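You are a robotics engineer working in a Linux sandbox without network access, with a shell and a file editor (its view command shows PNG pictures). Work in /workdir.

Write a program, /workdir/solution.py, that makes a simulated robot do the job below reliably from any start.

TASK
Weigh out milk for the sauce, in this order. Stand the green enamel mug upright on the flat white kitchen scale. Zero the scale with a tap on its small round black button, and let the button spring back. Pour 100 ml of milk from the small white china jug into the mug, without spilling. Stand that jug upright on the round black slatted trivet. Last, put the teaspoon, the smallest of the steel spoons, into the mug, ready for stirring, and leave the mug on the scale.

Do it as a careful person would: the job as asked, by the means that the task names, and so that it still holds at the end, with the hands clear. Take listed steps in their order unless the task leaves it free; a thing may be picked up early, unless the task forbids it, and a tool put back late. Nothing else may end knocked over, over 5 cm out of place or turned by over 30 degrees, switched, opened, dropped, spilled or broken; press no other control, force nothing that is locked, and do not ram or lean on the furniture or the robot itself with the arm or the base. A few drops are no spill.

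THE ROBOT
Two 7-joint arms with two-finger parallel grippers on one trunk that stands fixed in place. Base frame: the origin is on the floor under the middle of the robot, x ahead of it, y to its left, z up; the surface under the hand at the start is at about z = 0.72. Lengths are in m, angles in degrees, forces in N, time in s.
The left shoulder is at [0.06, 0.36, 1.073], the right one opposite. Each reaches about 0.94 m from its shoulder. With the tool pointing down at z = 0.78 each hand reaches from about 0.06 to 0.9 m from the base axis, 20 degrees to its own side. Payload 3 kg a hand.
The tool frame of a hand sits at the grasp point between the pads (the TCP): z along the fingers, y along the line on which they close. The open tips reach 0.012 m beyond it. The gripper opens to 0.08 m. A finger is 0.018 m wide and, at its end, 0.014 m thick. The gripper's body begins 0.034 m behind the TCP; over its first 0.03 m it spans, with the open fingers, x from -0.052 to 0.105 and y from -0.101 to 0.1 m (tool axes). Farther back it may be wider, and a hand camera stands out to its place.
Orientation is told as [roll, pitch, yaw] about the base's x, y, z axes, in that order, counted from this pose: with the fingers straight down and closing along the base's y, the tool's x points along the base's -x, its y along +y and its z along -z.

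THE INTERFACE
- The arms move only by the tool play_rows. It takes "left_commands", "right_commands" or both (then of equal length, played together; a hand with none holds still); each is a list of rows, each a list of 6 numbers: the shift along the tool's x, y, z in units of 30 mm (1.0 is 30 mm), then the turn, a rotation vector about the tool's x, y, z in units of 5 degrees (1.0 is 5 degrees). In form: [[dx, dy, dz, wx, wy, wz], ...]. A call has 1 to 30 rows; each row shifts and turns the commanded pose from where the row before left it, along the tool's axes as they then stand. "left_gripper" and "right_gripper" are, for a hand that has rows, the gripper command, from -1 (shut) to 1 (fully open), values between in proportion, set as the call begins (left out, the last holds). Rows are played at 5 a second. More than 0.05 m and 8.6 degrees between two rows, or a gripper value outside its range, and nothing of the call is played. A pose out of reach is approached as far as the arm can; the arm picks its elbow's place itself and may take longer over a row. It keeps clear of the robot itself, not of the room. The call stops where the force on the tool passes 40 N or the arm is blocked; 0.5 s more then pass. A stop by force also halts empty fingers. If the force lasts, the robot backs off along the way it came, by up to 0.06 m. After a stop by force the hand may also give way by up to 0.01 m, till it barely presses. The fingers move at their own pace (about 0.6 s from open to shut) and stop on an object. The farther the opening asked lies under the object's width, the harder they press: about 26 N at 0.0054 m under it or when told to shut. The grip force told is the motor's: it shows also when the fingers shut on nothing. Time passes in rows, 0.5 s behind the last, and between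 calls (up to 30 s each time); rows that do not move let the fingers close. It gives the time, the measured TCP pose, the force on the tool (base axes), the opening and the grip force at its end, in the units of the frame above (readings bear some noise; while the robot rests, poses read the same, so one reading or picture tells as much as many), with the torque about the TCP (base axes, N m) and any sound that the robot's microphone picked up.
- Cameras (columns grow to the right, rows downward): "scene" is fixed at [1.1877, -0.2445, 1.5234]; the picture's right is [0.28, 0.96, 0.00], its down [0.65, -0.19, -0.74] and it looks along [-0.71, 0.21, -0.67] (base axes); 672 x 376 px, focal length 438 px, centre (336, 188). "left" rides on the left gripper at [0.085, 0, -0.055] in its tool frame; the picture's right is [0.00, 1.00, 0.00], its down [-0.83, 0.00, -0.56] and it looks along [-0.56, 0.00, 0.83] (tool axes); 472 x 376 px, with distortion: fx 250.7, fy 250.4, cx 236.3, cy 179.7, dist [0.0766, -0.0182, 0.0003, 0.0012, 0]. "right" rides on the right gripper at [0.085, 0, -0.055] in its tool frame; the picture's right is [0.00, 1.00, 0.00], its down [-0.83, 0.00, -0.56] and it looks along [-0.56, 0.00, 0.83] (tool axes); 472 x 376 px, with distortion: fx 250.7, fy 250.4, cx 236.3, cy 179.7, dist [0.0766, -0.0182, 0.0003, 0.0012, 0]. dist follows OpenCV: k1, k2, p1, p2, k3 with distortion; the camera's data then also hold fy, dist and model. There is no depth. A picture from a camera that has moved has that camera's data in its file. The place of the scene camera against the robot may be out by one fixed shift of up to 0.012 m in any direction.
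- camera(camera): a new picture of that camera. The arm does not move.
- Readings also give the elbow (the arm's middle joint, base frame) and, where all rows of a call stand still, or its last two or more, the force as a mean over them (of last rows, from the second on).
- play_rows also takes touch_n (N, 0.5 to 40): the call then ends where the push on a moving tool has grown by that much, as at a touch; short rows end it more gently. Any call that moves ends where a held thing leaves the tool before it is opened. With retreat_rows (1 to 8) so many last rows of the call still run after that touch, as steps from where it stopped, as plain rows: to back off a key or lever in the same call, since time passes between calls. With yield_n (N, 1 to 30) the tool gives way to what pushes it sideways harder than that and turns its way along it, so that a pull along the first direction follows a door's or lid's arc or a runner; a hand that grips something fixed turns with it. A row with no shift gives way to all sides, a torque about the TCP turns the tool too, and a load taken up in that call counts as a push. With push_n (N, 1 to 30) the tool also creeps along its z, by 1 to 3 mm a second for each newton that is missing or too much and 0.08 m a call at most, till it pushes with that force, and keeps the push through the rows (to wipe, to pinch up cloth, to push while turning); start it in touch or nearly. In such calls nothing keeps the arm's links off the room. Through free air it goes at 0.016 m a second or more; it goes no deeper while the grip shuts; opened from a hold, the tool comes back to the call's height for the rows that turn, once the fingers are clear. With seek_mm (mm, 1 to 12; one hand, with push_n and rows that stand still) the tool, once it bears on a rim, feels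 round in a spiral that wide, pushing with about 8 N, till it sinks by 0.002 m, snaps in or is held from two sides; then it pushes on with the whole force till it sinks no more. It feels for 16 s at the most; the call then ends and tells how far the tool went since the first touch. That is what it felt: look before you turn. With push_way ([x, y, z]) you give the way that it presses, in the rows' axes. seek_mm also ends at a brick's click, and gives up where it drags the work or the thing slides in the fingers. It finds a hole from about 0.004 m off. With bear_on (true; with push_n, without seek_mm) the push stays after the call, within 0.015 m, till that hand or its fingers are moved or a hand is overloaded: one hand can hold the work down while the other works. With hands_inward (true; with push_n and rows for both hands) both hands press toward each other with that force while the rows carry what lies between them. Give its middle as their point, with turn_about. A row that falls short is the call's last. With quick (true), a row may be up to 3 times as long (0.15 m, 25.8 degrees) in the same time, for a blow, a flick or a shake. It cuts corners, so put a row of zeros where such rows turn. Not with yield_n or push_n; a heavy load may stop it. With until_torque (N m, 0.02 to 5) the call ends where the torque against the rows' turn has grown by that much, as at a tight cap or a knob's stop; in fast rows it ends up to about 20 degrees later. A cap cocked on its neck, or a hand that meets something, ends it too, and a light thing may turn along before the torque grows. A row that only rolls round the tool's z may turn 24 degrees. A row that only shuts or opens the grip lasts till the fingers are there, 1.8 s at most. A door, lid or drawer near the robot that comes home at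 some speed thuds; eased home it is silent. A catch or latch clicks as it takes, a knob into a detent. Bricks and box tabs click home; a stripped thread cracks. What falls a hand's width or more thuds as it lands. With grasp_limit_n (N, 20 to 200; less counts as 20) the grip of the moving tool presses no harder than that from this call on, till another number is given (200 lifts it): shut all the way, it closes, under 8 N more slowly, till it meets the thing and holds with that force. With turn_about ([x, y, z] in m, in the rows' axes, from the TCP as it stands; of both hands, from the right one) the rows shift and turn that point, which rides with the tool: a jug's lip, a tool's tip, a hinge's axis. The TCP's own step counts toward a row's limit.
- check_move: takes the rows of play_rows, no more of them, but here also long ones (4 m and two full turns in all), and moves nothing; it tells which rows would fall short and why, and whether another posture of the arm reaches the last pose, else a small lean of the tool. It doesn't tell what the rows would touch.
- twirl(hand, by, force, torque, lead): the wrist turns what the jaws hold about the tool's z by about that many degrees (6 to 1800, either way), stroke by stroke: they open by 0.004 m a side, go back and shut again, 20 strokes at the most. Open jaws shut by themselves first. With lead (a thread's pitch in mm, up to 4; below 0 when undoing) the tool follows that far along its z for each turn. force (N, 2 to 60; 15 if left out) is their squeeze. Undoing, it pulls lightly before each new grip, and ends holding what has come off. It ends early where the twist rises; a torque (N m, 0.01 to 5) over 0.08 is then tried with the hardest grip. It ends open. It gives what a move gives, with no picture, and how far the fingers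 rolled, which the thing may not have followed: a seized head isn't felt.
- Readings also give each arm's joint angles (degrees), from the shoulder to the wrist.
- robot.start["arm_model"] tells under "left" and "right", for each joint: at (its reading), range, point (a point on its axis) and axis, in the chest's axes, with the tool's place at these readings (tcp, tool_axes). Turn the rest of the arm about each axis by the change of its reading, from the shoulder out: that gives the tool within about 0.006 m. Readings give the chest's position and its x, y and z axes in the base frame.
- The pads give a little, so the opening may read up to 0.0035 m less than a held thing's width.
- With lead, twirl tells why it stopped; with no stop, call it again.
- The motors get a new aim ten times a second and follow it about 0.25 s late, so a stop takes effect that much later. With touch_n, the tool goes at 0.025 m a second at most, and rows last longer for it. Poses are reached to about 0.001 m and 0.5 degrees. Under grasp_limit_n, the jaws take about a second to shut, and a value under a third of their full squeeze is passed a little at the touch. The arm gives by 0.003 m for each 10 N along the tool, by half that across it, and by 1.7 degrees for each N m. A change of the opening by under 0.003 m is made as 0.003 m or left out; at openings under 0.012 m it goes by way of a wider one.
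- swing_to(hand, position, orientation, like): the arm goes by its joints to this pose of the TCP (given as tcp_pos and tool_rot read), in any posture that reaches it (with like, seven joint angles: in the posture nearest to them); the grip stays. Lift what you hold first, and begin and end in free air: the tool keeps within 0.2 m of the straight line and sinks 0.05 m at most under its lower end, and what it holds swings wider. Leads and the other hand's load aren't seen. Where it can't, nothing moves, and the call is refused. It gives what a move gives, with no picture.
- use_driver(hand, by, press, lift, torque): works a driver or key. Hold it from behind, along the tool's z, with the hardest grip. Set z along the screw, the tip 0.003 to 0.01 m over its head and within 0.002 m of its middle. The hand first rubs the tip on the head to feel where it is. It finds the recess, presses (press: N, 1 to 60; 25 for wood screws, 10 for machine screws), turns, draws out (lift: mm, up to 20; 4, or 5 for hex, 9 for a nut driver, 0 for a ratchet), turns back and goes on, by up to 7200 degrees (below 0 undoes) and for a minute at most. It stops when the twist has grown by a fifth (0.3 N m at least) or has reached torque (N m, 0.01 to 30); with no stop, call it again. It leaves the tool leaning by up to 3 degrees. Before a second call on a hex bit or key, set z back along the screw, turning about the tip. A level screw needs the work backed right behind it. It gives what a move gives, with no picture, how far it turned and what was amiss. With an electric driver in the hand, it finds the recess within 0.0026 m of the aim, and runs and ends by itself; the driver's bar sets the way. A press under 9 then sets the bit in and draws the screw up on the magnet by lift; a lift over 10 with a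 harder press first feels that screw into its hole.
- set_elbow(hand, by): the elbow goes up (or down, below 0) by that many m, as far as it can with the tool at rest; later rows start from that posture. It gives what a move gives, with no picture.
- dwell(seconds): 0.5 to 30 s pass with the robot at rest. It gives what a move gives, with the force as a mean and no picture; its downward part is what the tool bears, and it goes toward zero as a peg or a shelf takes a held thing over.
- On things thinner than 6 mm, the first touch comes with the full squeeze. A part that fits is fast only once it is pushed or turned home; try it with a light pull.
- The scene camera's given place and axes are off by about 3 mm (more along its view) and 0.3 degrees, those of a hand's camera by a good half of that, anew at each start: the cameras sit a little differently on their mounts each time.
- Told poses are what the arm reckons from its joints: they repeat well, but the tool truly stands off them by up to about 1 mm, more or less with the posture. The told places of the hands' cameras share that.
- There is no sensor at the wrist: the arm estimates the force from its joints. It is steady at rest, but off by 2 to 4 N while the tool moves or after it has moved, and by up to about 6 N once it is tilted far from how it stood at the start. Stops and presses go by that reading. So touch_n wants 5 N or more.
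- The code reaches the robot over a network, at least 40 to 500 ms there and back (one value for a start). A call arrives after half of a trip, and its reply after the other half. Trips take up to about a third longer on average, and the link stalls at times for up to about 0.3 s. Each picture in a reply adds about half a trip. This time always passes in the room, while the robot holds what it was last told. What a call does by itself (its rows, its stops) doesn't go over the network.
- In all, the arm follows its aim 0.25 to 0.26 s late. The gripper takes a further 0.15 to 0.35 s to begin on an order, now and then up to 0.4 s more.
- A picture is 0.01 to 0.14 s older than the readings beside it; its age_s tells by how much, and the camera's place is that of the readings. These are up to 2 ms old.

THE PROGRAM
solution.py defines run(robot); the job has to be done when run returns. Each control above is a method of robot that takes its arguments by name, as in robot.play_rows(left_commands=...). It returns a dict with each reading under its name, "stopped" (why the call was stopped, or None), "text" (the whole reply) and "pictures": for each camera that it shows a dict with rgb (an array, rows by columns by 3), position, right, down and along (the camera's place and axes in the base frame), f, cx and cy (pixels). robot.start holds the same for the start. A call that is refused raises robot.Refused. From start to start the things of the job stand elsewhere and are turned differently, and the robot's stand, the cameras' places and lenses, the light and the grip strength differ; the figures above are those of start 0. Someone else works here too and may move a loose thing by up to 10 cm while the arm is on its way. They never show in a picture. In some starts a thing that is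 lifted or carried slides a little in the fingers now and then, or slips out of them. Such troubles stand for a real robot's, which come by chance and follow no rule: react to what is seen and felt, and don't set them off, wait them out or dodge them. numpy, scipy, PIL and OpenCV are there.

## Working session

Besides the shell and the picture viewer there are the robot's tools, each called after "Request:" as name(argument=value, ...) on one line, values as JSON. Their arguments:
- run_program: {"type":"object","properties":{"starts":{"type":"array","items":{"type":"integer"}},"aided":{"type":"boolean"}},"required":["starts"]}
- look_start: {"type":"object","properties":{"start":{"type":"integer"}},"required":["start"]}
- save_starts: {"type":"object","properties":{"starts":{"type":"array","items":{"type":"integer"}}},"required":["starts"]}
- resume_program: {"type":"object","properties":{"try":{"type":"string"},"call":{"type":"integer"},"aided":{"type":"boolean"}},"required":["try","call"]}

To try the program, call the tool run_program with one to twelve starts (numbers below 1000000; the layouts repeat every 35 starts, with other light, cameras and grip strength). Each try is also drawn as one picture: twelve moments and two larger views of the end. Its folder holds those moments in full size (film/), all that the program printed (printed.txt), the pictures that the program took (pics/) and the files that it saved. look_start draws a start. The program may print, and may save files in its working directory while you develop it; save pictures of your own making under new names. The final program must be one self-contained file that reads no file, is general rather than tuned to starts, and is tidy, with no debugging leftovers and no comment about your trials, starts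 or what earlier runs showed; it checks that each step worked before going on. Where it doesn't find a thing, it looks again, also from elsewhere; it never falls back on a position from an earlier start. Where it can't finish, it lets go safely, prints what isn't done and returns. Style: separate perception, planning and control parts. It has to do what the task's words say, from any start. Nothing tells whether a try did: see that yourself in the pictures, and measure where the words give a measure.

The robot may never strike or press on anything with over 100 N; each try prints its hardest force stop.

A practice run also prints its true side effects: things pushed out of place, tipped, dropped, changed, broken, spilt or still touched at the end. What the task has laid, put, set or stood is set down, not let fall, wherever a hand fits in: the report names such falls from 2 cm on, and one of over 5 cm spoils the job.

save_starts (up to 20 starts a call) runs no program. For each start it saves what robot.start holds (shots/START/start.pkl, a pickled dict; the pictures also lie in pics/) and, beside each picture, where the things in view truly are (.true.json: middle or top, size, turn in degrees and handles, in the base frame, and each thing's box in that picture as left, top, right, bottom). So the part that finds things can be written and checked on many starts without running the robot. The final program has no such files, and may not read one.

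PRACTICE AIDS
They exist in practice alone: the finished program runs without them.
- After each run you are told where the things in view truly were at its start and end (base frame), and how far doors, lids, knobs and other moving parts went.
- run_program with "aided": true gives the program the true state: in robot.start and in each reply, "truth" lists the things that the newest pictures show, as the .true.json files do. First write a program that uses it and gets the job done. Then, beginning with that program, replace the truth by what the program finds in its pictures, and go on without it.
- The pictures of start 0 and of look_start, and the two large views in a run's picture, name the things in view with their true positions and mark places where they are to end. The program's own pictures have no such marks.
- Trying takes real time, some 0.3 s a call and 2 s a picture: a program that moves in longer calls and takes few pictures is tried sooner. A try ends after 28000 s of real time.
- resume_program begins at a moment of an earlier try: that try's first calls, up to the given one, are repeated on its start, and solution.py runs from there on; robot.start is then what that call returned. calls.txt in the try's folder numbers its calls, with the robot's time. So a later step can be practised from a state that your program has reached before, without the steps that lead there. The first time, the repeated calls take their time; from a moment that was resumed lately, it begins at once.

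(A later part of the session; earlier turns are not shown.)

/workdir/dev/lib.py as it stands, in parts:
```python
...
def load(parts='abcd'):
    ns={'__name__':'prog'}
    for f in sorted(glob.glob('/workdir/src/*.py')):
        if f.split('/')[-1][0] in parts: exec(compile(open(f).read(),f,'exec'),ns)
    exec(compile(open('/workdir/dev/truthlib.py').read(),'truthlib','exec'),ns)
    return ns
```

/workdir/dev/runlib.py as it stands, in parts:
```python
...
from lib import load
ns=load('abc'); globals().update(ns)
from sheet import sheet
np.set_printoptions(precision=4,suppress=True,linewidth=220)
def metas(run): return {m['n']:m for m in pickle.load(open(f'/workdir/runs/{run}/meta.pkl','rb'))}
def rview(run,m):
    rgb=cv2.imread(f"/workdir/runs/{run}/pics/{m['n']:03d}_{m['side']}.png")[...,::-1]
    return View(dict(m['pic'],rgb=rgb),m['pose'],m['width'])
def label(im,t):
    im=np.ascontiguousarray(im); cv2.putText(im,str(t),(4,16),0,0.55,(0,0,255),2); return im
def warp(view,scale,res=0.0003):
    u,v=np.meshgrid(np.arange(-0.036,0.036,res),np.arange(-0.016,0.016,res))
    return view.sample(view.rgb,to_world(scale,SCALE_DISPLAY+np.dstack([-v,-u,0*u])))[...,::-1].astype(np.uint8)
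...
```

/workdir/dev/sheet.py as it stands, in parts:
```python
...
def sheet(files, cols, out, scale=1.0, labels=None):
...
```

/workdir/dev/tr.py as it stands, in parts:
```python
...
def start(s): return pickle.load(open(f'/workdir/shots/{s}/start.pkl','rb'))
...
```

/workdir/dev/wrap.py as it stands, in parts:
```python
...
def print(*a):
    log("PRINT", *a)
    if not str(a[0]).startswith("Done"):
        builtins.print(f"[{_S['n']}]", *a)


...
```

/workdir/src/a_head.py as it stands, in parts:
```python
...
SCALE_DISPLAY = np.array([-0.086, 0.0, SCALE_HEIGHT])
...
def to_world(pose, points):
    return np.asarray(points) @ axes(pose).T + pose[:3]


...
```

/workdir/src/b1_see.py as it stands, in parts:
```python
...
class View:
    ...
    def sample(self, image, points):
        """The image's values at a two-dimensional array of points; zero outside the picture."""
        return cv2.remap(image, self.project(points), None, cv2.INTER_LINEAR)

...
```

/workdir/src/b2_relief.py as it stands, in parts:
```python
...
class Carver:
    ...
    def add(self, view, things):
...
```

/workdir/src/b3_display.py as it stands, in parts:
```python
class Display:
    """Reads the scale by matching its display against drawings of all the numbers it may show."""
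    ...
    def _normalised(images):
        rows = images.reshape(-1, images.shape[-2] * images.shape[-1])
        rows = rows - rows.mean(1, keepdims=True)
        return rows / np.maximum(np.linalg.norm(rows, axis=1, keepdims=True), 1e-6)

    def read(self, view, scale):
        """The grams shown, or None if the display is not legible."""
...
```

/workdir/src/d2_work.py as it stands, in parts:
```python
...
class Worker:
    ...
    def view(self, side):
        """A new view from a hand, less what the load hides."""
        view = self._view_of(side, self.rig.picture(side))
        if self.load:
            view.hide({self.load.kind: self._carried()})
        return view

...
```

```bash
cd /workdir && cat dev/wrap.py dev/truthlib.py dev/lib.py dev/sheet.py
```

```text
# ---------------------------------------------------------------- development logging
import pickle, time as _time, traceback, builtins
np.set_printoptions(precision=4, suppress=True, linewidth=250)
_LOG, _META, _S = [], [], {"n": 0, "truth": {}, "t": 0, "tag": ""}


def log(*a):
    _LOG.append(f"[{_S['n']:3d} {_S['t']:6.1f}] " + " ".join(str(x) for x in a))


def print(*a):
    log("PRINT", *a)
    if not str(a[0]).startswith("Done"):
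        builtins.print(f"[{_S['n']}]", *a)


def _true(kind):
    t = _S["truth"].get(TRUE_NAMES[kind])
    if t is None:
        return None
    try:
        return true_jug(t) if kind == "jug" and t.get("tilt", 0) > 0.5 and "handles" in t else true_pose(_S["truth"], kind)
    except Exception:
        return None


def _err(kind, pose):
    t = _true(kind)
    if t is None or pose is None:
        return "notruth"
    return f"err {((pose[:3] - t[:3]) * 1000).round(1)} {wrap(pose[3:] - t[3:]).round(1)} tilt {_S['truth'][TRUE_NAMES[kind]].get('tilt')}"


_call0 = Rig._call
def _call(self, control, **k):
    _S["n"] += 1
    try:
        r = _call0(self, control, **k)
    except Exception as e:
        log(control, "REFUSED", str(e)[:300])
        raise
    _S["t"] = self.readings["t"]
    side = k.get("hand") or k.get("camera") or ("left" if "left_commands" in k else "right")
    if control == "camera":
        _S["truth"] = {}
        for t in r.get("truth") or []:
            if "centre" in t or t["name"] not in _S["truth"]:
                _S["truth"][t["name"]] = t
        _META.append({"n": _S["n"], "side": side, "pic": {a: b for a, b in r["pictures"][side].items() if a != "rgb"},
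                      "pose": self.pose(side), "width": self.width(side), "truth": _S["truth"],
                      "things": dict(_S["job"].things) if "job" in _S else {}, "load": _S["job"].worker.load and tuple(map(lambda x: tuple(x) if isinstance(x, Grip) else x, _S["job"].worker.load))})
        log("camera", side)
    else:
        extra = {a: b for a, b in k.items() if "commands" not in a and a not in ("position", "orientation", "like", "hand")}
        log(control, side, len(k.get(side + "_commands", [])), extra, "->", self.pose(side).round(4).tolist(), "w", self.width(side),
            "F", self.readings[side + "_force"], "q", np.degrees(self.joints(side)).round().astype(int).tolist(),
            ("STOP " + r["text"][:400]) if r["stopped"] else "", *[f"{a}={r[a]}" for a in r if "sound" in a and r[a]])
    return r
Rig._call = _call

_move0 = Rig.move
def _move(self, side, *poses, **k):
    ok = _move0(self, side, *poses, **k)
    if not ok:
        log("  move short", (self.pose(side) - poses[-1]).round(4))
    return ok
Rig.move = _move

_adopt0 = Scene._adopt
def _adopt(self, kind, s):
    log("  SEE", kind, round(float(s.score), 2), None if s.pose is None else s.pose.round(4), _err(kind, s.pose))
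    return _adopt0(self, kind, s)
Scene._adopt = _adopt

_hold0 = fit_hold
def fit_hold(kind, view, hand, hold):
    s = _hold0(kind, view, hand, hold)
    log("  HOLD", kind, round(float(s.score), 2), s.pose.round(4), _err(kind, compose(hand, invert(s.pose))))
    return s

_read0 = Display.read
def _read(self, view, scale):
    g = _read0(self, view, scale)
    log("  READ", g)
    return g
Display.read = _read

_enter0 = Worker.enter
def _enter(self, plans):
    p = _enter0(self, plans)
    log("  PLAN", p.side, round(p.cost, 1), "of", len(plans), p.choice.hand.round(3) if isinstance(p.choice, Grip) else "", np.degrees(p.joints[0]).round())
    return p
Worker.enter = _enter

_init0 = Job.__init__
def _init(self, robot):
    _S["job"] = self
    _init0(self, robot)
Job.__init__ = _init

_run0 = run
def run(robot):
    t0 = _time.process_time()
    try:
        _run0(robot)
    except Exception:
        builtins.print(traceback.format_exc()[-1500:]); log(traceback.format_exc())
    finally:
        builtins.print("left:", list(_S["job"].steps), "milk", _S["job"].milk, "t", _S["t"], "calls", _S["n"], "cpu", round(_time.process_time() - t0))
        open("log.txt", "w").write("\n".join(_LOG) + "\n")
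        pickle.dump(_META, open("meta.pkl", "wb"))

TRUE_NAMES = {"mug": "enamel mug", "jug": "milk jug", "spoon": "teaspoon", "scale": "kitchen scale", "trivet": "trivet"}


CLUSTER = {"kitchen scale": (-0.018, 0, 0.17, 0.22, -90, 0.738), "ladle": (0.017, 0.255, 0.309, 0.082, 180, 0.807),
           "groundnut bowl": (-0.068, -0.195, 0.15, 0.148, 180, 0.788), "mortar": (0.082, -0.22, 0.13, 0.127, 180, 0.81),
           "serving spoon": (0.017, 0.155, 0.268, 0.057, 180, 0.742), "salt dish": (0.042, -0.365, 0.09, 0.088, 180, 0.766),
           "pestle": (0.132, -0.015, 0.15, 0.04, 90, 0.759), "utensil crock": (0.257, 0.125, 0.11, 0.11, 0, 0.88),
           "bowl of boiled managu": (0.0, -0.55, 0.2, 0.2, 0, 0.8)}


def completed(T):
    T = dict(T)
    pan = T["kitchen scale pan"]["top"]
    for name, (dx, dy, a, b, yaw, top) in CLUSTER.items():
        T.setdefault(name, {"centre": [pan[0] + dx, pan[1] + dy, 0], "size": [a, b], "yaw": yaw, "foot_top_z": [TABLE, top]})
    return T


def true_pose(T, kind):
    t = T.get(TRUE_NAMES[kind])
    if t is None:
        return None
    yaw = t["yaw"]
    if kind == "trivet":
        c = t.get("centre", t.get("top"))
        return make_pose((c[0], c[1], TABLE))
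    c, foot = np.array(t["centre"], float), t["foot_top_z"][0]
    if kind == "mug":
        c = c - 0.016 * heading(yaw)
    if kind == "jug":
        c, yaw = c - 0.0175 * heading(yaw), yaw + 180
    if kind == "scale":
        yaw += 90
    return make_pose((c[0], c[1], foot), yaw=wrap(yaw))


def true_relief(T):
    relief = Relief(np.full(Relief.SHAPE, TABLE), np.zeros(Relief.SHAPE, bool))
    P = relief.places
    for name, t in T.items():
        if "foot_top_z" not in t or name in ("enamel mug", "milk jug", "teaspoon") or t["foot_top_z"][0] > 0.76:
            continue
        local = (P - [*t["centre"][:2], 0]) @ axes(make_pose((0, 0, 0), yaw=t["yaw"]))
        a, b = t["size"][0] / 2, t["size"][1] / 2
        top = t["foot_top_z"][1]
        if abs(a - b) < 0.006:
            inside = np.hypot(local[..., 0], local[..., 1]) < a
        else:
            inside = (np.abs(local[..., 0]) < a) & (np.abs(local[..., 1]) < b)
        if name == "ladle":
            inside &= (local[..., 0] > a - 0.08) | (np.abs(local[..., 1]) < 0.012)
        relief.heights[inside] = np.maximum(relief.heights[inside], top)
    pan = T["kitchen scale"]["centre"]
    relief.clear[:] = (relief.heights <= TABLE) & (P[..., 0] > pan[0] - 0.42) & (P[..., 1] < pan[1] + 0.52)
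    return relief


def view_of(pic, state, side):
    return View(pic, np.r_[state[side + "_tcp_pos"], state[side + "_tool_rot"]], state[side + "_gripper_width"])


def load_view(f):
    import pickle
    d = pickle.load(open(f, "rb"))
    return view_of(d["pic"], d["state"], "left" if "left" in f.split("/")[-1] else "right"), d


def drawn(view, things, zoom=2):
    im = cv2.resize(view.rgb[:, :, ::-1].astype(np.uint8), None, fx=zoom, fy=zoom, interpolation=cv2.INTER_CUBIC)
    for c in cv2.findContours((view.tones[..., 3] < 0.5).astype(np.uint8), cv2.RETR_LIST, cv2.CHAIN_APPROX_NONE)[0]:
        cv2.polylines(im, [c * zoom], True, (0, 255, 255))
    for kind, pose in things:
        if pose is None:
            continue
        for pieces, *_ in OUTLINES[kind]:
            P, N = view.outline(to_world(pose, pieces), 2 * view.pixel_size(pose))
            for p in view.project(P):
                cv2.circle(im, tuple(int(round(x * 16)) for x in (p + 0.5) * zoom - 0.5), 10, (0, 0, 255), -1, shift=4)
    return im


def true_jug(m):
    c = np.array(m["centre"]); az = m["yaw"] + 180
    h = np.array(m["handles"][0]) - c
    t = np.degrees(np.arctan2(h[2], -h @ heading(az)) - np.arctan2(0.014, 0.053))
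    p = make_pose((0, 0, 0), pitch=m["tilt"] * (1 if t > 0 else -1), yaw=az)
    p[:3] = c - axes(p) @ [-0.0175, 0, 0.05]
    return p
"""Load the program's parts into one namespace, plus helpers that use the truth."""
import glob, sys, numpy as np
sys.path.insert(0,'/workdir/dev')
def load(parts='abcd'):
    ns={'__name__':'prog'}
    for f in sorted(glob.glob('/workdir/src/*.py')):
        if f.split('/')[-1][0] in parts: exec(compile(open(f).read(),f,'exec'),ns)
    exec(compile(open('/workdir/dev/truthlib.py').read(),'truthlib','exec'),ns)
    return ns
import cv2, numpy as np, sys
def sheet(files, cols, out, scale=1.0, labels=None):
    ims=[]
    for i,f in enumerate(files):
        im=cv2.imread(f) if isinstance(f,str) else f
        if scale!=1: im=cv2.resize(im,None,fx=scale,fy=scale,interpolation=cv2.INTER_CUBIC if scale>1 else cv2.INTER_AREA)
        im=im.copy()
        if labels: cv2.putText(im,str(labels[i]),(4,16),0,0.55,(0,0,255),2)
        ims.append(im)
    h=max(i.shape[0] for i in ims); w=max(i.shape[1] for i in ims)
    rows=(len(ims)+cols-1)//cols
    S=np.zeros((rows*h,cols*w,3),np.uint8)
    for i,im in enumerate(ims):
        S[i//cols*h:i//cols*h+im.shape[0], i%cols*w:i%cols*w+im.shape[1]]=im
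    cv2.imwrite(out,S)
if __name__=='__main__':
    for k in range(0,36,9):
        sheet([f'shots/{i}/pics/000_scene.png' for i in range(k,k+9)],3,f'view/scenes_{k}.png',labels=list(range(k,k+9)))
```

```bash
cd /workdir/dev && sed -i "s/^ns=load('abc'); globals().update(ns)/_main=__name__=='__main__'; ns=load('abcd'); globals().update(ns)/; s/^if __name__=='__main__':/if _main:/" runlib.py && ls ../runs/008_start9/pics | head -20 && python runlib.py 4 008_start9:62,64h,76h,86,88h,89,93,100,105,110 008_start24:22h,23c; sed -n 60,135p ../runs/008_start9/log.txt | cut -c1-220
```

```text
000_left.json
000_left.png
000_right.json
000_right.png
000_scene.json
000_scene.png
003_left.json
003_left.png
004_right.json
004_right.png
007_left.json
007_left.png
011_right.json
011_right.png
017_left.json
017_left.png
019_left.json
019_left.png
025_left.json
025_left.png
[ 32   83.0]   READ 140
[ 32   83.0] PRINT Done: stand the mug on the scale
[ 33   86.8] play_rows left 7 {} -> [0.6511, 0.0379, 1.0, -0.1, 24.2, -28.7] w 0.0799 F [0.5, -1.0, -0.8] q [2, 57, 52, 55, -36, 107, 15] 
[ 34   90.5] swing_to left 0 {} -> [0.3599, 0.45, 1.1302, -20.0, 13.8, 0.1] w 0.0799 F [0.4, -0.3, 0.0] q [-8, -32, -14, 139, 7, 92, -17] 
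[ 35   93.7] swing_to right 0 {} -> [0.6432, -0.0136, 0.9995, -18.2, 14.0, 60.1] w 0.0799 F [2.1, -1.5, 1.8] q [0, 40, 50, 86, -52, 82, -3] 
[ 35   93.7]   PLAN right 8.6 of 79  [ -1.  41.  51.  85. -52.  82.  -3.]
[ 36   95.8] play_rows right 6 {'right_gripper': -1.0} -> [0.6421, -0.0142, 0.8567, -17.6, 13.9, 60.0] w 0.0 F [1.2, 0.7, 1.8] q [2, 51, 44, 89, -59, 71, 4] 
[ 37   95.8] camera right
[ 37   95.8]   SEE scale 0.88 [ 0.7248  0.0462  0.72    0.     -0.      0.1591] err [-0.2  1.2  0. ] [0.  0.  0.2] tilt 0
[ 38   99.2] play_rows right 9 {} -> [0.6398, -0.0134, 0.7627, -17.6, 13.9, 60.0] w 0.0 F [0.8, -0.7, 1.0] q [6, 60, 39, 86, -64, 66, 8] 
[ 39  103.6] play_rows right 19 {'touch_n': 7.0, 'retreat_rows': 2} -> [0.6398, -0.0135, 0.7706, -17.6, 13.8, 60.0] w 0.0 F [1.0, 0.0, 1.1] q [6, 59, 39, 86, -63, 66, 8] 
[ 40  105.9] play_rows right 7 {} -> [0.6395, -0.0132, 0.8599, -17.6, 13.9, 60.0] w 0.0 F [1.6, -0.4, 1.0] q [2, 50, 44, 89, -58, 71, 4] 
[ 41  108.3] play_rows right 7 {} -> [0.6394, -0.013, 0.9996, -17.6, 13.9, 60.0] w 0.0 F [2.2, -1.9, 0.7] q [0, 39, 49, 86, -50, 81, -3] 
[ 42  111.5] swing_to right 0 {} -> [0.36, -0.4499, 1.1299, 20.0, 13.8, 0.1] w 0.0 F [0.7, 2.2, -1.0] q [-8, -32, -15, 139, 7, 92, -17] 
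[ 43  115.0] swing_to left 0 {} -> [0.6505, 0.0398, 0.9995, 0.0, 24.1, -28.6] w 0.0799 F [-0.4, -1.8, -0.3] q [5, 54, 45, 57, -30, 105, 13] 
[ 43  115.0]   PLAN left 0.4 of 12  [  3.  55.  49.  56. -32. 106.  14.]
[ 44  117.0] play_rows left 5 {'left_gripper': 1.0} -> [0.6499, 0.0394, 0.8897, 0.0, 24.3, -28.5] w 0.0799 F [0.0, -0.5, 0.7] q [3, 59, 44, 65, -32, 94, 15] 
[ 45  117.0] camera left
[ 45  117.0]   SEE scale 0.83 [ 0.7268  0.0452  0.72    0.     -0.      0.2871] err [1.8 0.2 0. ] [0.  0.  0.3] tilt 0
[ 45  117.0]   READ 0
[ 45  117.0] PRINT Done: zero the scale
[ 46  120.9] play_rows left 7 {} -> [0.6507, 0.0394, 1.0005, 0.0, 24.3, -28.5] w 0.0799 F [-0.2, -0.4, -0.3] q [6, 53, 44, 56, -29, 105, 13] 
[ 47  124.4] swing_to left 0 {} -> [0.3595, 0.4503, 1.13, -19.9, 13.8, 0.2] w 0.0799 F [0.0, -0.8, 0.5] q [-7, -32, -15, 139, 7, 92, -17] 
[ 48  127.2] swing_to right 0 {} -> [0.4803, -0.1798, 0.9998, -0.2, 0.0, -0.4] w 0.0 F [-0.8, 0.0, 1.5] q [-16, -13, 39, 141, 10, 49, 16] 
[ 48  127.2]   PLAN right 1.7 of 11 [0.    0.    0.086 0.    0.    0.   ] [-17. -13.  40. 141.  11.  49.  15.]
[ 49  129.2] play_rows right 5 {'right_gripper': 1.0} -> [0.48, -0.1798, 0.907, 0.3, 0.1, 0.0] w 0.0798 F [-0.6, 0.3, 0.1] q [-18, 1, 41, 146, -1, 34, 24] 
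[ 50  129.2] camera right
[ 50  129.2]   SEE jug 0.82 [ 0.4797 -0.1798  0.72    0.     -0.     -0.0274] err [0.2 0.2 0. ] [ 0.  0. -0.] tilt 0
[ 51  132.0] play_rows right 6 {'right_gripper': 1.0} -> [0.4794, -0.1796, 0.8417, 0.3, 0.0, 0.1] w 0.0798 F [1.2, 0.8, 0.3] q [-14, 13, 34, 145, -17, 24, 36] 
[ 52  132.0] camera right
[ 52  132.0]   SEE jug 0.81 [ 0.4798 -0.18    0.72    0.     -0.     -0.0491] err [0.3 0.  0. ] [ 0.  0. -0.] tilt 0
[ 53  135.6] play_rows right 10 {'touch_n': 8} -> [0.4793, -0.1795, 0.8068, 0.3, 0.1, 0.1] w 0.0798 F [0.5, 0.1, 1.9] q [-11, 20, 29, 144, -27, 21, 42] 
[ 54  137.7] play_rows right 4 {'right_gripper': -1.0} -> [0.4793, -0.1799, 0.8067, 0.4, 0.1, 0.0] w 0.061 F [0.1, -0.3, 2.8] q [-11, 20, 30, 144, -27, 21, 42] 
[ 55  139.5] play_rows right 4 {} -> [0.4798, -0.1799, 0.8205, 0.3, 0.1, 0.0] w 0.061 F [-0.1, 0.9, -4.3] q [-13, 17, 32, 144, -24, 22, 40] 
[ 56  139.5] camera right
[ 56  139.5]   HOLD jug 0.78 [ 0.      0.      0.0865 -0.      0.     -0.    ] err [0.1 0.6 0. ] [0.3 0.1 0. ] tilt 0
[ 57  146.9] play_rows right 24 {} -> [0.599, -0.0708, 0.927, -0.1, -0.2, 93.3] w 0.061 F [0.4, -1.2, -4.1] q [-15, 29, 47, 112, -27, 50, -47] 
[ 58  151.5] play_rows right 18 {} -> [0.718, 0.0383, 0.9272, -0.1, 0.2, -173.1] w 0.061 F [0.6, 0.5, -4.0] q [4, 61, 50, 61, -44, 75, -139] 
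[ 59  151.5] camera right
[ 59  151.5]   HOLD jug 0.58 [ 0.     -0.      0.0865  0.     -0.      0.    ] err [ 0.5 -0.3 -0.6] [-0.1  1.2 -0.1] tilt 1
[ 60  156.3] swing_to left 0 {} -> [0.5112, 0.2143, 0.9997, 0.1, 44.0, 120.2] w 0.0799 F [-0.5, 0.0, 0.0] q [9, -13, 5, 151, 77, 32, 69] 
[ 60  156.3]   PLAN left 4.9 of 39  [ 10. -13.   4. 151.  77.  32.  69.]
[ 61  159.9] play_rows left 13 {'left_gripper': 1.0} -> [0.5676, 0.1725, 0.8566, 0.0, 44.3, 119.8] w 0.0799 F [-1.4, -0.6, -1.0] q [12, 18, 6, 134, 103, 27, 41] 
[ 62  159.9] camera left
[ 62  159.9]   READ 0
[ 63  163.9] play_rows right 12 {} -> [0.7759, 0.0526, 0.9161, 0.0, 21.8, -172.9] w 0.061 F [1.5, -1.0, -4.4] q [6, 61, 43, 65, -58, 52, -131] 
[ 64  163.9] camera right
[ 64  163.9]   HOLD jug 0.62 [-0.0029 -0.      0.0869  0.     -4.1919  0.    ] err [2.6 0.7 1.7] [-0.   4.   0.1] tilt 22
[ 65  163.9] camera left
[ 65  163.9]   READ 0
[ 66  166.7] play_rows right 2 {} -> [0.7809, 0.0532, 0.9117, -0.2, 20.9, -173.0] w 0.061 F [1.4, -1.6, -3.4] q [7, 63, 43, 62, -57, 54, -132] 
[ 67  166.7] camera right
[ 67  166.7]   HOLD jug 0.68 [-0.0029 -0.      0.0869  0.     -4.1919  0.    ] err [2.2 0.5 1.8] [-0.2  4.1 -0. ] tilt 21
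[ 68  166.7] camera left
[ 68  166.7]   READ 0
[ 69  169.7] play_rows right 3 {} -> [0.7829, 0.0534, 0.9049, 0.0, 23.6, -172.9] w 0.061 F [1.7, 1.2, -3.4] q [7, 63, 42, 64, -59, 50, -130] 
[ 70  169.7] camera right
[ 70  169.7]   HOLD jug 0.67 [-0.0029 -0.      0.0869  0.     -4.1919  0.    ] err [3.1 0.7 1.6] [-0.   4.8  0.1] tilt 23
[ 71  169.7] camera left
[ 71  169.7]   READ 0
[ 72  172.7] play_rows right 3 {} -> [0.7852, 0.0532, 0.8971, 0.0, 26.8, -173.0] w 0.061 F [2.5, -1.0, -3.6] q [6, 63, 42, 66, -65, 47, -126] 
[ 73  172.7] camera right
[ 73  172.7]   HOLD jug 0.6 [-0.0029 -0.      0.0869  0.     -4.1919  0.    ] err [ 3.1 -0.5  1.6] [-0.  4.  0.] tilt 27
[ 74  172.7] camera left
[ 74  172.7]   READ 0
[ 75  175.9] play_rows right 3 {} -> [0.7866, 0.0539, 0.8907, 0.0, 30.0, -173.0] w 0.061 F [1.9, -0.4, -4.4] q [6, 63, 40, 67, -68, 43, -122] 
[ 76  175.9] camera right
[ 76  175.9]   HOLD jug 0.52 [-0.0022 -0.      0.082   0.     -2.2948  0.    ] err [-1.5 -0.2  4.2] [-0.   2.3  0. ] tilt 30
[ 77  175.9] camera left
[ 77  175.9]   READ 0
[ 78  179.3] play_rows right 5 {} -> [0.7904, 0.0541, 0.879, -0.2, 34.9, -172.8] w 0.061 F [2.0, -1.2, -3.9] q [7, 63, 36, 69, -74, 38, -116] 
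[ 79  179.3] camera right
[ 79  179.3]   HOLD jug 0.56 [-0.0022 -0.      0.082   0.     -2.2948  0.    ] err [-2.4 -0.4  4.3] [-0.2  2.2  0.2] tilt 35
[ 80  179.3] camera left
[ 80  179.3]   READ 0
[ 81  182.3] play_rows right 3 {} -> [0.793, 0.055, 0.871, -0.1, 37.7, -172.9] w 0.061 F [2.3, -1.3, -3.5] q [8, 63, 34, 68, -77, 35, -112] [ WARN:0@0.264] global loadsave.cpp:275 findDecoder imread_('/workdir/runs/008_start9/pics/062_left.png'): can't open/read file: check file path/integrity
Traceback (most recent call last):
  File "/workdir/dev/runlib.py", line 20, in <module>
    kinds=n.lstrip('0123456789'); n=int(n[:len(n)-len(kinds)]); m=M[n]; v=rview(run,m); th=[]
                                                                          ~~~~~^^^^^^^
  File "/workdir/dev/runlib.py", line 8, in rview
    rgb=cv2.imread(f"/workdir/runs/{run}/pics/{m['n']:03d}_{m['side']}.png")[...,::-1]
        ~~~~~~~~~~~~~~~~~~~~~~~~~~~~~~~~~~~~~~~~~~~~~~~~~~~~~~~~~~~~~~~~~~~~^^^^^^^^^^
TypeError: 'NoneType' object is not subscriptable
```

```bash
cd /workdir && ls runs/008_start9 runs/008_start9/film; ls runs/008_start9/pics/*.png | wc -l;  ls runs/008_start9/pics/*.png | sed 's/.*\///' | tr '\n' ' '; sed -n 1,12p runs/008_start9/calls.txt; sed -n 55,70p runs/008_start9/calls.txt | cut -c1-150
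```

```text
runs/008_start9:
calls.txt
film
film.png
log.txt
meta.pkl
pics
printed.txt
solution.py

runs/008_start9/film:
00_0s.png
01_68s.png
02_106s.png
03_165s.png
04_263s.png
05_366s.png
06_570s.png
07_749s.png
08_927s.png
09_1140s.png
10_1336s.png
11_1585s.png
170
000_left.png 000_right.png 000_scene.png 003_left.png 004_right.png 007_left.png 011_right.png 017_left.png 019_left.png 025_left.png 029_left.png 030_left.png 037_left.png 042_left.png 049_right.png 060_left.png 067_right.png 070_right.png 075_right.png 079_right.png 083_left.png 085_right.png 086_left.png 089_right.png 090_left.png 092_right.png 093_left.png 095_right.png 096_left.png 099_right.png 100_left.png 102_right.png 103_left.png 105_right.png 106_left.png 109_right.png 110_left.png 112_right.png 113_left.png 114_left.png 118_left.png 126_left.png 132_left.png 138_left.png 144_left.png 150_left.png 156_left.png 162_left.png 168_left.png 173_left.png 179_left.png 185_left.png 189_right.png 193_left.png 198_left.png 204_left.png 209_left.png 215_left.png 221_left.png 226_left.png 232_left.png 237_left.png 243_left.png 248_left.png 254_left.png 258_right.png 261_left.png 267_left.png 272_left.png 278_left.png 283_left.png 288_left.png 294_left.png 299_left.png 305_left.png 310_left.png 315_left.png 320_right.png 323_left.png 328_left.png 334_left.png 339_left.png 344_left.png 350_left.png 352_right.png 353_left.png 355_right.png 356_left.png 358_right.png 359_left.png 361_right.png 362_left.png 364_right.png 365_left.png 367_right.png 368_left.png 370_right.png 371_left.png 373_right.png 374_left.png 376_right.png 377_left.png 379_right.png 380_left.png 383_right.png 384_left.png 385_left.png 387_right.png 388_left.png 389_left.png 392_left.png 399_left.png 405_left.png 410_left.png 415_left.png 420_left.png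 425_right.png 428_left.png 433_left.png 438_left.png 444_left.png 449_left.png 454_left.png 460_left.png 465_left.png 470_left.png 475_left.png 481_left.png 486_left.png 490_right.png 493_left.png 498_left.png 504_left.png 509_left.png 514_left.png 519_left.png 525_left.png 530_left.png 535_left.png 540_left.png 546_left.png 551_left.png 555_right.png 558_left.png 563_left.png 568_left.png 574_left.png 579_left.png 584_left.png 589_left.png 594_left.png 600_left.png 605_left.png 610_left.png 615_left.png 619_right.png 622_left.png 628_left.png 633_left.png 638_left.png 643_left.png 648_left.png 654_left.png 659_left.png 664_left.png 669_left.png 674_left.png 679_left.png 684_right.png 689_right.png 1 2.0 s swing_to
2 4.0 s swing_to
3 4.5 s camera
4 5.2 s camera
5 8.6 s play_rows
6 9.1 s camera
7 12.4 s play_rows
8 15.5 s play_rows
9 15.9 s camera
10 19.2 s play_rows
11 41.2 s swing_to
12 43.3 s play_rows
55 139.5 s play_rows
56 139.8 s camera
57 146.9 s play_rows
58 151.5 s play_rows
59 152.0 s camera
60 156.3 s swing_to
61 159.9 s play_rows
62 160.3 s camera
63 163.9 s play_rows
64 164.4 s camera
65 165.2 s camera
66 166.7 s play_rows
67 167.2 s camera
68 168.0 s camera
69 169.7 s play_rows
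70 170.2 s camera
```

```bash
cd /workdir/dev && python - <<'E'
s=open('runlib.py').read()
s=s.replace('''def metas(run): return {m['n']:m for m in pickle.load(open(f'/workdir/runs/{run}/meta.pkl','rb'))}''','''def metas(run):
    M=pickle.load(open(f'/workdir/runs/{run}/meta.pkl','rb'))
    files=[f for f in sorted(glob.glob(f'/workdir/runs/{run}/pics/*.png'),key=lambda f:int(f.split('/')[-1].split('_')[0])) if not f.split('/')[-1].startswith('000')]
    files=files[len(files)-len(M):]
    for m,f in zip(M,files):
        assert m['side'] in f,(m['n'],f); m['file']=f
    return {m['n']:m for m in M}''')
s=s.replace('''cv2.imread(f"/workdir/runs/{run}/pics/{m['n']:03d}_{m['side']}.png")''','''cv2.imread(m['file'])''')
open('runlib.py','w').write(s)
E
grep -n "READ" ../runs/008_start9/log.txt | sed -n 1,24p | cut -c1-60; python runlib.py 4 008_start9:62,64h,76h,86,88h,89,93,100,105,110 008_start24:22h,23c
```

```text
60:[ 32   83.0]   READ 140
79:[ 45  117.0]   READ 0
104:[ 62  159.9]   READ 0
109:[ 65  163.9]   READ 0
114:[ 68  166.7]   READ 0
119:[ 71  169.7]   READ 0
124:[ 74  172.7]   READ 0
129:[ 77  175.9]   READ 0
134:[ 80  179.3]   READ 0
139:[ 83  182.3]   READ 0
144:[ 86  185.8]   READ 0
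149:[ 89  188.9]   READ None
151:[ 90  188.9]   READ None
155:[ 93  195.2]   READ None
164:[100  213.9]   READ None
171:[105  227.1]   READ None
178:[110  240.2]   READ None
185:[115  252.8]   READ None
192:[120  265.9]   READ None
199:[125  280.2]   READ None
206:[130  296.2]   READ None
213:[135  310.5]   READ None
220:[140  322.8]   READ None
227:[145  334.1]   READ None
```

View /workdir/view/a.png

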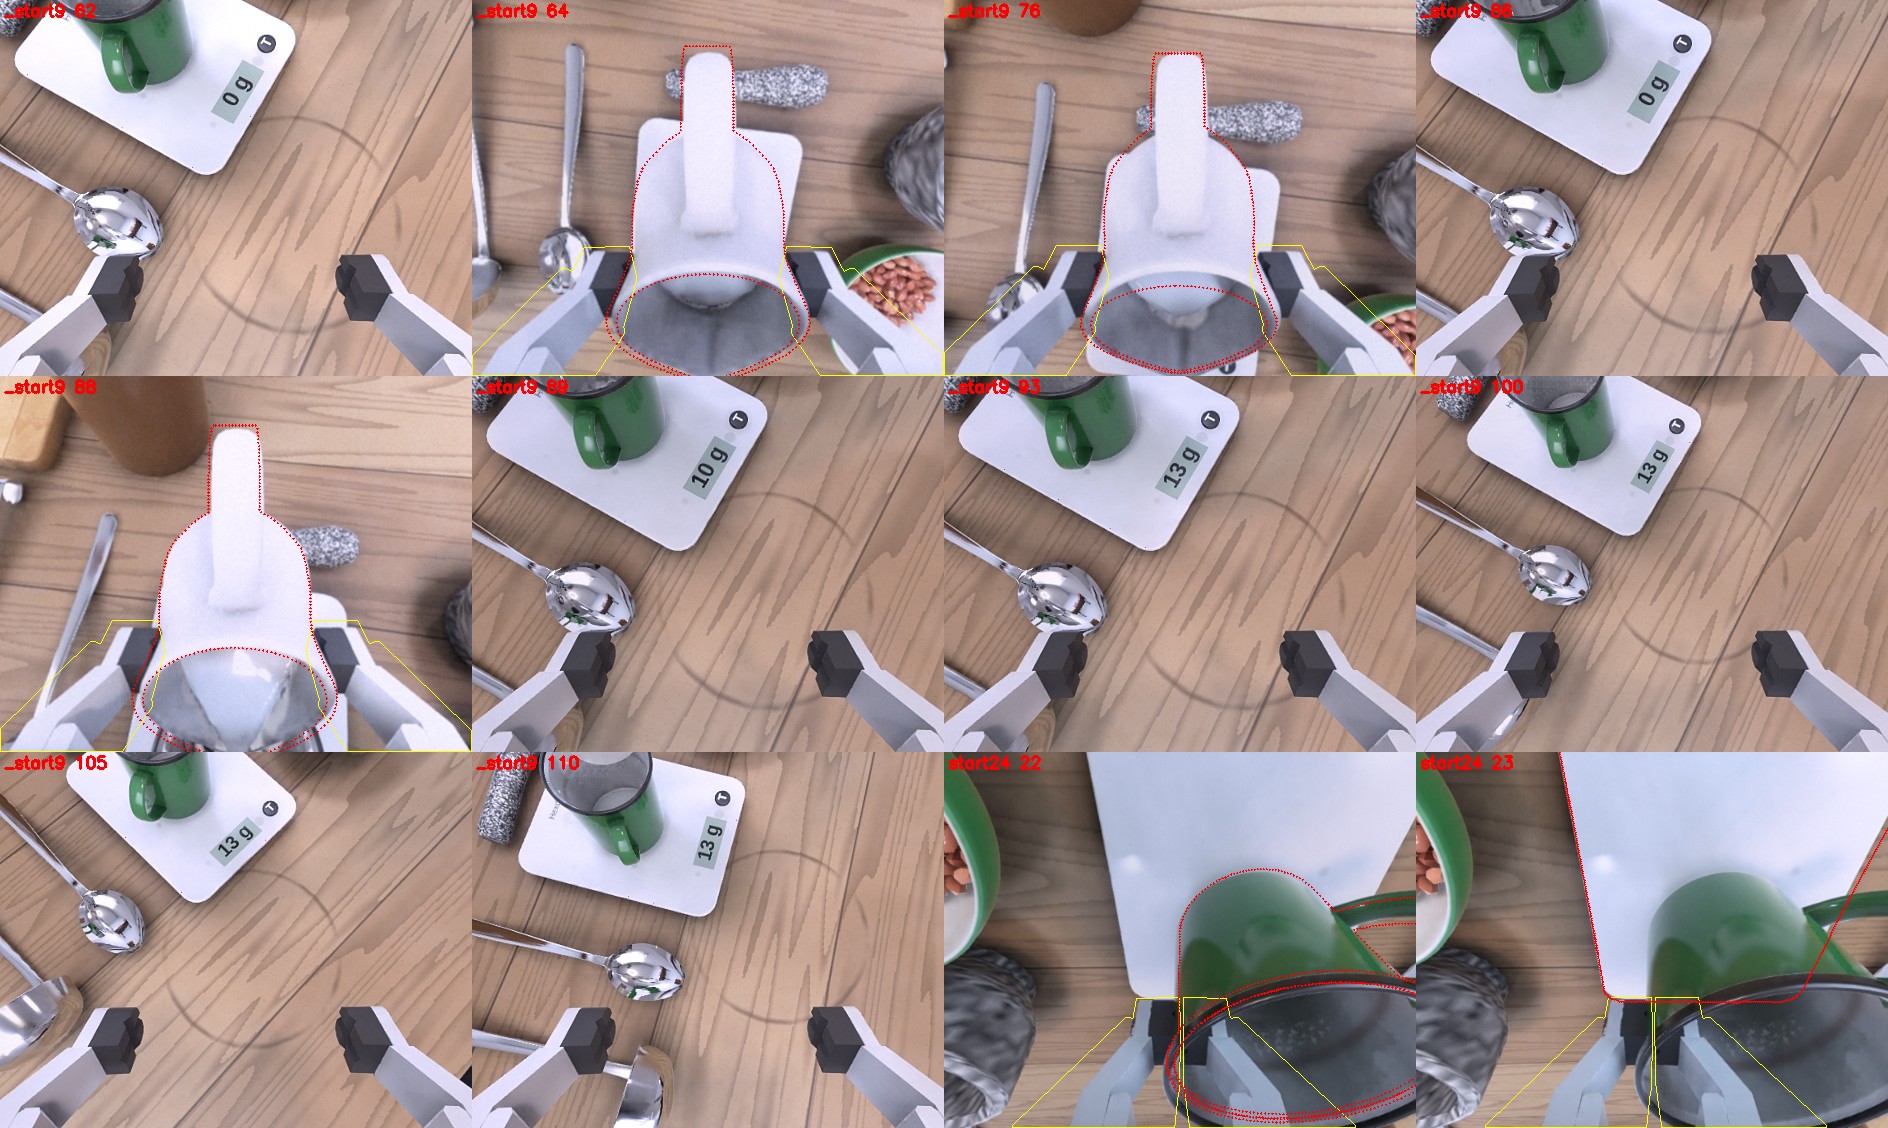

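```bash
cd /workdir/dev && cat > t_ocr.py <<'E'
from runlib import *
D=Display()
def scores(view,scale):
    self=D
    shape = np.add(self.SHAPE, 2 * self.LEEWAY)
    down, right = (np.indices(shape) - (shape[:, None, None] - 1) / 2) * self.PIXEL
    grey = view.sample(view.rgb, to_world(scale, SCALE_DISPLAY + np.dstack([-down, -right, 0 * down]))).mean(2)
    ink = 1 - grey / np.maximum(ndimage.grey_closing(grey, 13), 1)
    windows = self._normalised(np.lib.stride_tricks.sliding_window_view(ink, self.SHAPE))
    return (windows @ self.patterns.T).max(0)
ims=[]
for a in sys.argv[1:]:
    run,nums=a.split(':'); M=metas(run)
    for n in nums.split(','):
        m=M[int(n)]; v=rview(run,m); s=scores(v,m['things']['scale']); o=np.argsort(-s)[:3]
        print(run,n,D.VALUES[o],s[o].round(3))
        ims.append(label(warp(v,m['things']['scale'],0.0002),n))
sheet(ims,4,'/workdir/view/a.png')
E
grep -n "READ [1-9]" ../runs/008_start9/log.txt ../runs/008_start13/log.txt | cut -c1-70 | head -30; python t_ocr.py 008_start9:32,45,86,89,93,100,105,110
```

```text
../runs/008_start9/log.txt:60:[ 32   83.0]   READ 140
../runs/008_start9/log.txt:449:[301  754.9]   READ 13
../runs/008_start9/log.txt:454:[304  759.0]   READ 13
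../runs/008_start9/log.txt:459:[307  762.1]   READ 13
../runs/008_start9/log.txt:464:[310  765.1]   READ 13
../runs/008_start9/log.txt:469:[313  768.2]   READ 13
../runs/008_start9/log.txt:474:[316  772.0]   READ 13
../runs/008_start9/log.txt:479:[319  775.0]   READ 13
../runs/008_start9/log.txt:484:[322  778.1]   READ 13
../runs/008_start9/log.txt:489:[325  781.2]   READ 13
../runs/008_start9/log.txt:494:[328  784.2]   READ 13
../runs/008_start9/log.txt:499:[331  787.4]   READ 20
../runs/008_start9/log.txt:506:[335  790.5]   READ 32
../runs/008_start13/log.txt:60:[ 32   74.9]   READ 140
../runs/008_start13/log.txt:174:[102  208.1]   READ 18
008_start9 32 [140 149 146] [0.95  0.921 0.92 ]
008_start9 45 [0 8 9] [0.864 0.831 0.831]
008_start9 86 [0 9 8] [0.861 0.839 0.837]
008_start9 89 [ 10 -10  18] [0.827 0.801 0.801]
008_start9 93 [ 13  18 -13] [0.827 0.798 0.794]
008_start9 100 [ 13  18 -13] [0.832 0.804 0.8  ]
008_start9 105 [ 13  18 -13] [0.834 0.806 0.804]
008_start9 110 [ 13 -13  18] [0.838 0.812 0.808]
```

View /workdir/view/a.png

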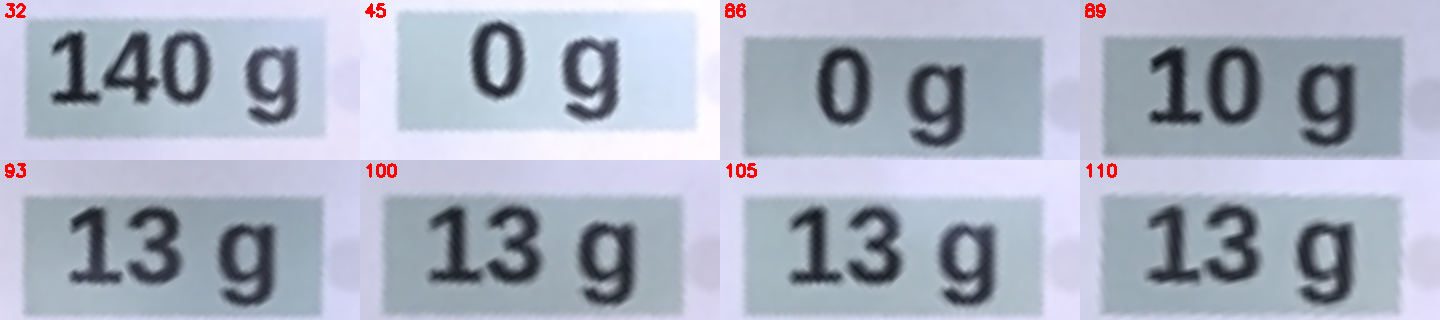

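```bash
cd /workdir/dev && cat > t_ocr2.py <<'E'
from runlib import *
M=metas('008_start9'); M13=metas('008_start13')
cases=[('008_start9',M,32,140),('008_start9',M,45,0),('008_start9',M,86,0),('008_start9',M,89,10),('008_start9',M,93,13),('008_start9',M,110,13),('008_start9',M,331,20),('008_start9',M,335,32),('008_start13',M13,102,18)]
W=[]
for run,MM,n,val in cases:
    m=MM[n]; view=rview(run,m); scale=m['things']['scale']; self=Display
    shape = np.add(self.SHAPE, 2 * self.LEEWAY)
    down, right = (np.indices(shape) - (shape[:, None, None] - 1) / 2) * self.PIXEL
    grey = view.sample(view.rgb, to_world(scale, SCALE_DISPLAY + np.dstack([-down, -right, 0 * down]))).mean(2)
    ink = 1 - grey / np.maximum(ndimage.grey_closing(grey, 13), 1)
    W.append(self._normalised(np.lib.stride_tricks.sliding_window_view(ink, self.SHAPE)))
Display.VALUES=np.array([c[3] for c in cases])
for unit in np.arange(0.000198,0.000232,0.000003):
    Display.UNIT=unit; D=Display()
    print(round(unit*1e6),[round(float((w@p).max()),3) for w,p in zip(W,D.patterns)])
E
python t_ocr2.py
```

```text
198 [0.936, 0.81, 0.811, 0.755, 0.754, 0.775, 0.786, 0.787, 0.825]
201 [0.95, 0.853, 0.851, 0.807, 0.808, 0.821, 0.835, 0.836, 0.866]
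204 [0.941, 0.887, 0.884, 0.86, 0.859, 0.867, 0.883, 0.881, 0.903]
207 [0.91, 0.92, 0.916, 0.9, 0.9, 0.902, 0.917, 0.915, 0.933]
210 [0.872, 0.943, 0.942, 0.928, 0.93, 0.931, 0.942, 0.939, 0.954]
213 [0.82, 0.959, 0.962, 0.951, 0.952, 0.956, 0.956, 0.956, 0.966]
216 [0.752, 0.963, 0.971, 0.956, 0.955, 0.968, 0.966, 0.966, 0.967]
219 [0.688, 0.961, 0.972, 0.956, 0.954, 0.968, 0.96, 0.962, 0.955]
222 [0.619, 0.954, 0.963, 0.943, 0.942, 0.954, 0.94, 0.944, 0.933]
225 [0.547, 0.94, 0.948, 0.919, 0.918, 0.928, 0.91, 0.915, 0.9]
228 [0.483, 0.918, 0.922, 0.888, 0.887, 0.895, 0.87, 0.873, 0.865]
231 [0.424, 0.888, 0.892, 0.841, 0.838, 0.851, 0.827, 0.83, 0.82]
```

```bash
cd /workdir && sed -n 82,125p runs/008_start13/log.txt | cut -c1-700; cat runs/008_start13/printed.txt | head -30
```

```text
[ 47  111.2] swing_to left 0 {} -> [0.3593, 0.4498, 1.13, -20.1, 14.0, 0.0] w 0.0801 F [-1.6, -0.3, 0.5] q [-7, -32, -15, 139, 7, 92, -17] 
[ 48  113.7] swing_to right 0 {} -> [0.5774, -0.229, 0.9996, -0.1, 0.1, -0.2] w 0.0 F [-1.2, 0.2, -0.6] q [-17, 3, 32, 127, -2, 51, 16] 
[ 48  113.7]   PLAN right 1.8 of 11 [0.    0.    0.086 0.    0.    0.   ] [-24.   3.  39. 127.  -2.  51.  16.]
[ 49  115.4] play_rows right 5 {'right_gripper': 1.0} -> [0.5762, -0.2295, 0.9065, 0.3, 0.0, -0.7] w 0.0795 F [-0.4, 1.0, -0.3] q [-20, 14, 34, 130, -12, 38, 23] 
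[ 50  115.4] camera right
[ 50  115.4]   SEE jug 0.7 [ 0.5765 -0.2307  0.72    0.     -0.     -1.3297] err [-1.   0.6  0. ] [ 0.   0.  -0.3] tilt 0
[ 51  117.7] play_rows right 6 {'right_gripper': 1.0} -> [0.5764, -0.2302, 0.8421, 0.1, -0.1, -1.5] w 0.0795 F [-1.6, -0.7, -0.8] q [-16, 22, 28, 130, -20, 31, 30] 
[ 52  117.7] camera right
[ 52  117.7]   SEE jug 0.75 [ 0.5765 -0.2307  0.72    0.     -0.     -1.3069] err [-1.   0.6  0. ] [ 0.   0.  -0.3] tilt 0
[ 53  120.8] play_rows right 10 {'touch_n': 8} -> [0.5767, -0.2302, 0.8074, 0.1, -0.1, -1.6] w 0.0795 F [0.1, -0.2, 1.2] q [-13, 27, 25, 129, -24, 28, 33] 
[ 54  122.8] play_rows right 4 {'right_gripper': -1.0} -> [0.5766, -0.2309, 0.8072, 0.2, -0.1, -1.6] w 0.061 F [-0.1, -0.8, 1.2] q [-13, 27, 25, 129, -24, 27, 32] 
[ 55  124.3] play_rows right 4 {} -> [0.5765, -0.2304, 0.8212, 0.2, -0.1, -1.6] w 0.061 F [0.2, -0.8, -5.8] q [-14, 25, 26, 130, -22, 29, 31] 
[ 56  124.3] camera right
[ 56  124.3]   HOLD jug 0.9 [-0.0018 -0.      0.0897 -0.     -0.3094 -0.    ] err [ 0.5  0.2 -2.5] [ 0.2  0.2 -0.6] tilt 0
[ 57  127.4] play_rows right 25 {} -> [0.576, -0.2308, 0.896, 0.2, -0.4, -1.5] w 0.0498 F [-1.0, -0.6, -1.4] q [-18, 15, 32, 131, -13, 36, 25] STOP t: 127.4
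left_tcp_pos: [0.36, 0.4499, 1.1301]
left_tool_rot: [-20.0, 14.1, -0.1]
left_force: [-1.1, 0.8, -0.6]
left_moment: [-0.05, -0.14, -0.02]
left_gripper_width: 0.0801
left_grasp_force: 0.1
left_joint angles: [-7.3, -31.9, -14.7, 138.4, 6.8, 92.1, -17.0]
left_elbow: [-0.0411, 0.3681, 1.3829]
right_tcp_pos: [0.576, -0.2308, 0.896]
right_tool_rot: [0.2, -0.4, -1.5]
right_force: [-1.0, -0.6, -1.
[ 57  127.4]   move short [  -0.0625   -0.3742   -0.0337    0.2      -0.0906 -198.5793]
[ 58  127.4] camera right
[ 58  127.4]   HOLD jug 0.17 [ -0.009   -0.       0.0755  -0.     -10.4948  -0.    ] err [ -8.8   4.9 100. ] [ 0.2 10.1 -0.5] tilt 0
[ 58  127.4] PRINT Trying again: the jug did not get through.
[ 59  133.9] play_rows right 21 {} -> [0.6084, -0.046, 0.9294, 0.1, -0.3, 97.9] w 0.0 F [0.5, -0.4, -0.6] q [-12, 32, 46, 107, -29, 53, -50] 
[ 60  138.4] play_rows right 19 {} -> [0.6384, 0.1429, 0.93, -0.1, -0.6, -163.2] w 0.0 F [-1.2, -1.0, -1.3] q [13, 62, 51, 61, -45, 76, -139] 
[ 61  138.4] camera right
[ 62  140.8] play_rows right 4 {'right_gripper': 1.0} -> [0.6384, 0.1429, 0.93, -0.1, -0.6, -163.2] w 0.0798 F [-1.2, -1.0, -1.2] q [13, 62, 51, 61, -45, 76, -139] 
[ 63  143.9] play_rows right 12 {} -> [0.6388, 0.1432, 1.0301, -0.1, -0.6, -163.2] w 0.0798 F [-0.6, 2.3, -1.2] q [16, 58, 54, 51, -43, 87, -142] 
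[ 63  143.9] PRINT Trying again: the jug slipped out.
[ 64  147.8] swing_to right 0 {} -> [0.3601, -0.4507, 1.13, 20.1, 14.1, 0.1] w 0.0798 F [-1.9, 0.1, -0.9] q [-7, -32, -15, 138, 7, 92, -17] 
[ 65  147.8] camera left
[ 66  147.8] camera right
[ 67  151.3] play_rows left 11 {} -> [0.4498, 0.1401, 1.0596, 5.9, 22.0, 0.0] w 0.0801 F [-1.0, -0.2, -1.3] q [9, -3, 18, 121, 5, 84, 24] 
[ 68  151.3] camera left
[ 69  154.6] play_rows left 11 {} -> [0.3605, 0.4506, 1.1294, -19.9, 13.9, -0.1] w 0.0801 F [-1.3, -0.4, -0.1] q [-7, -32, -15, 139, 7, 92, -17] 
[ 70  157.6] play_rows right 11 {} -> [0.4509, -0.139, 1.06, -6.2, 21.7, -0.2] w 0.0798 F [-0.9, -1.0, -0.8] q [9, -3, 18, 121, 5, 84, 25] 
[ 71  157.6] camera right
[58] Trying again: the jug did not get through.
[63] Trying again: the jug slipped out.
[143] Trying again: the pour could not be watched to its end.
[185] Trying again: the pour could not be watched to its end.
[227] Trying again: the pour could not be watched to its end.
[269] Trying again: the pour could not be watched to its end.
[306] Trying again: the pour could not be watched to its end.
[343] Trying again: the pour could not be watched to its end.
[343] Stopped: it went wrong too often. Not done: pour 100 ml of milk; stand the jug on the trivet; put the teaspoon into the mug.
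left: ['pour 100 ml of milk', 'stand the jug on the trivet', 'put the teaspoon into the mug'] milk 18 t 860.7 calls 352 cpu 51
```

```bash
cd /workdir && cat > solution.py <<'E'
def run(robot):
    print({k: v for k, v in robot.start.items() if k not in ("pictures", "arm_model", "truth", "text")})
    print(robot.start["text"][-600:])
E
cd dev && python runlib.py 4 008_start13:52j,56h,58,61 && cat ../runs/008_start13/calls.txt | sed -n 52,64p
```

```text
52 118.0 s camera
53 120.8 s play_rows
54 122.8 s play_rows
55 124.3 s play_rows
56 124.5 s camera
57 127.4 s play_rows
58 127.6 s camera
59 133.9 s play_rows
60 138.4 s play_rows
61 138.6 s camera
62 140.8 s play_rows
63 143.9 s play_rows
64 147.8 s swing_to
```

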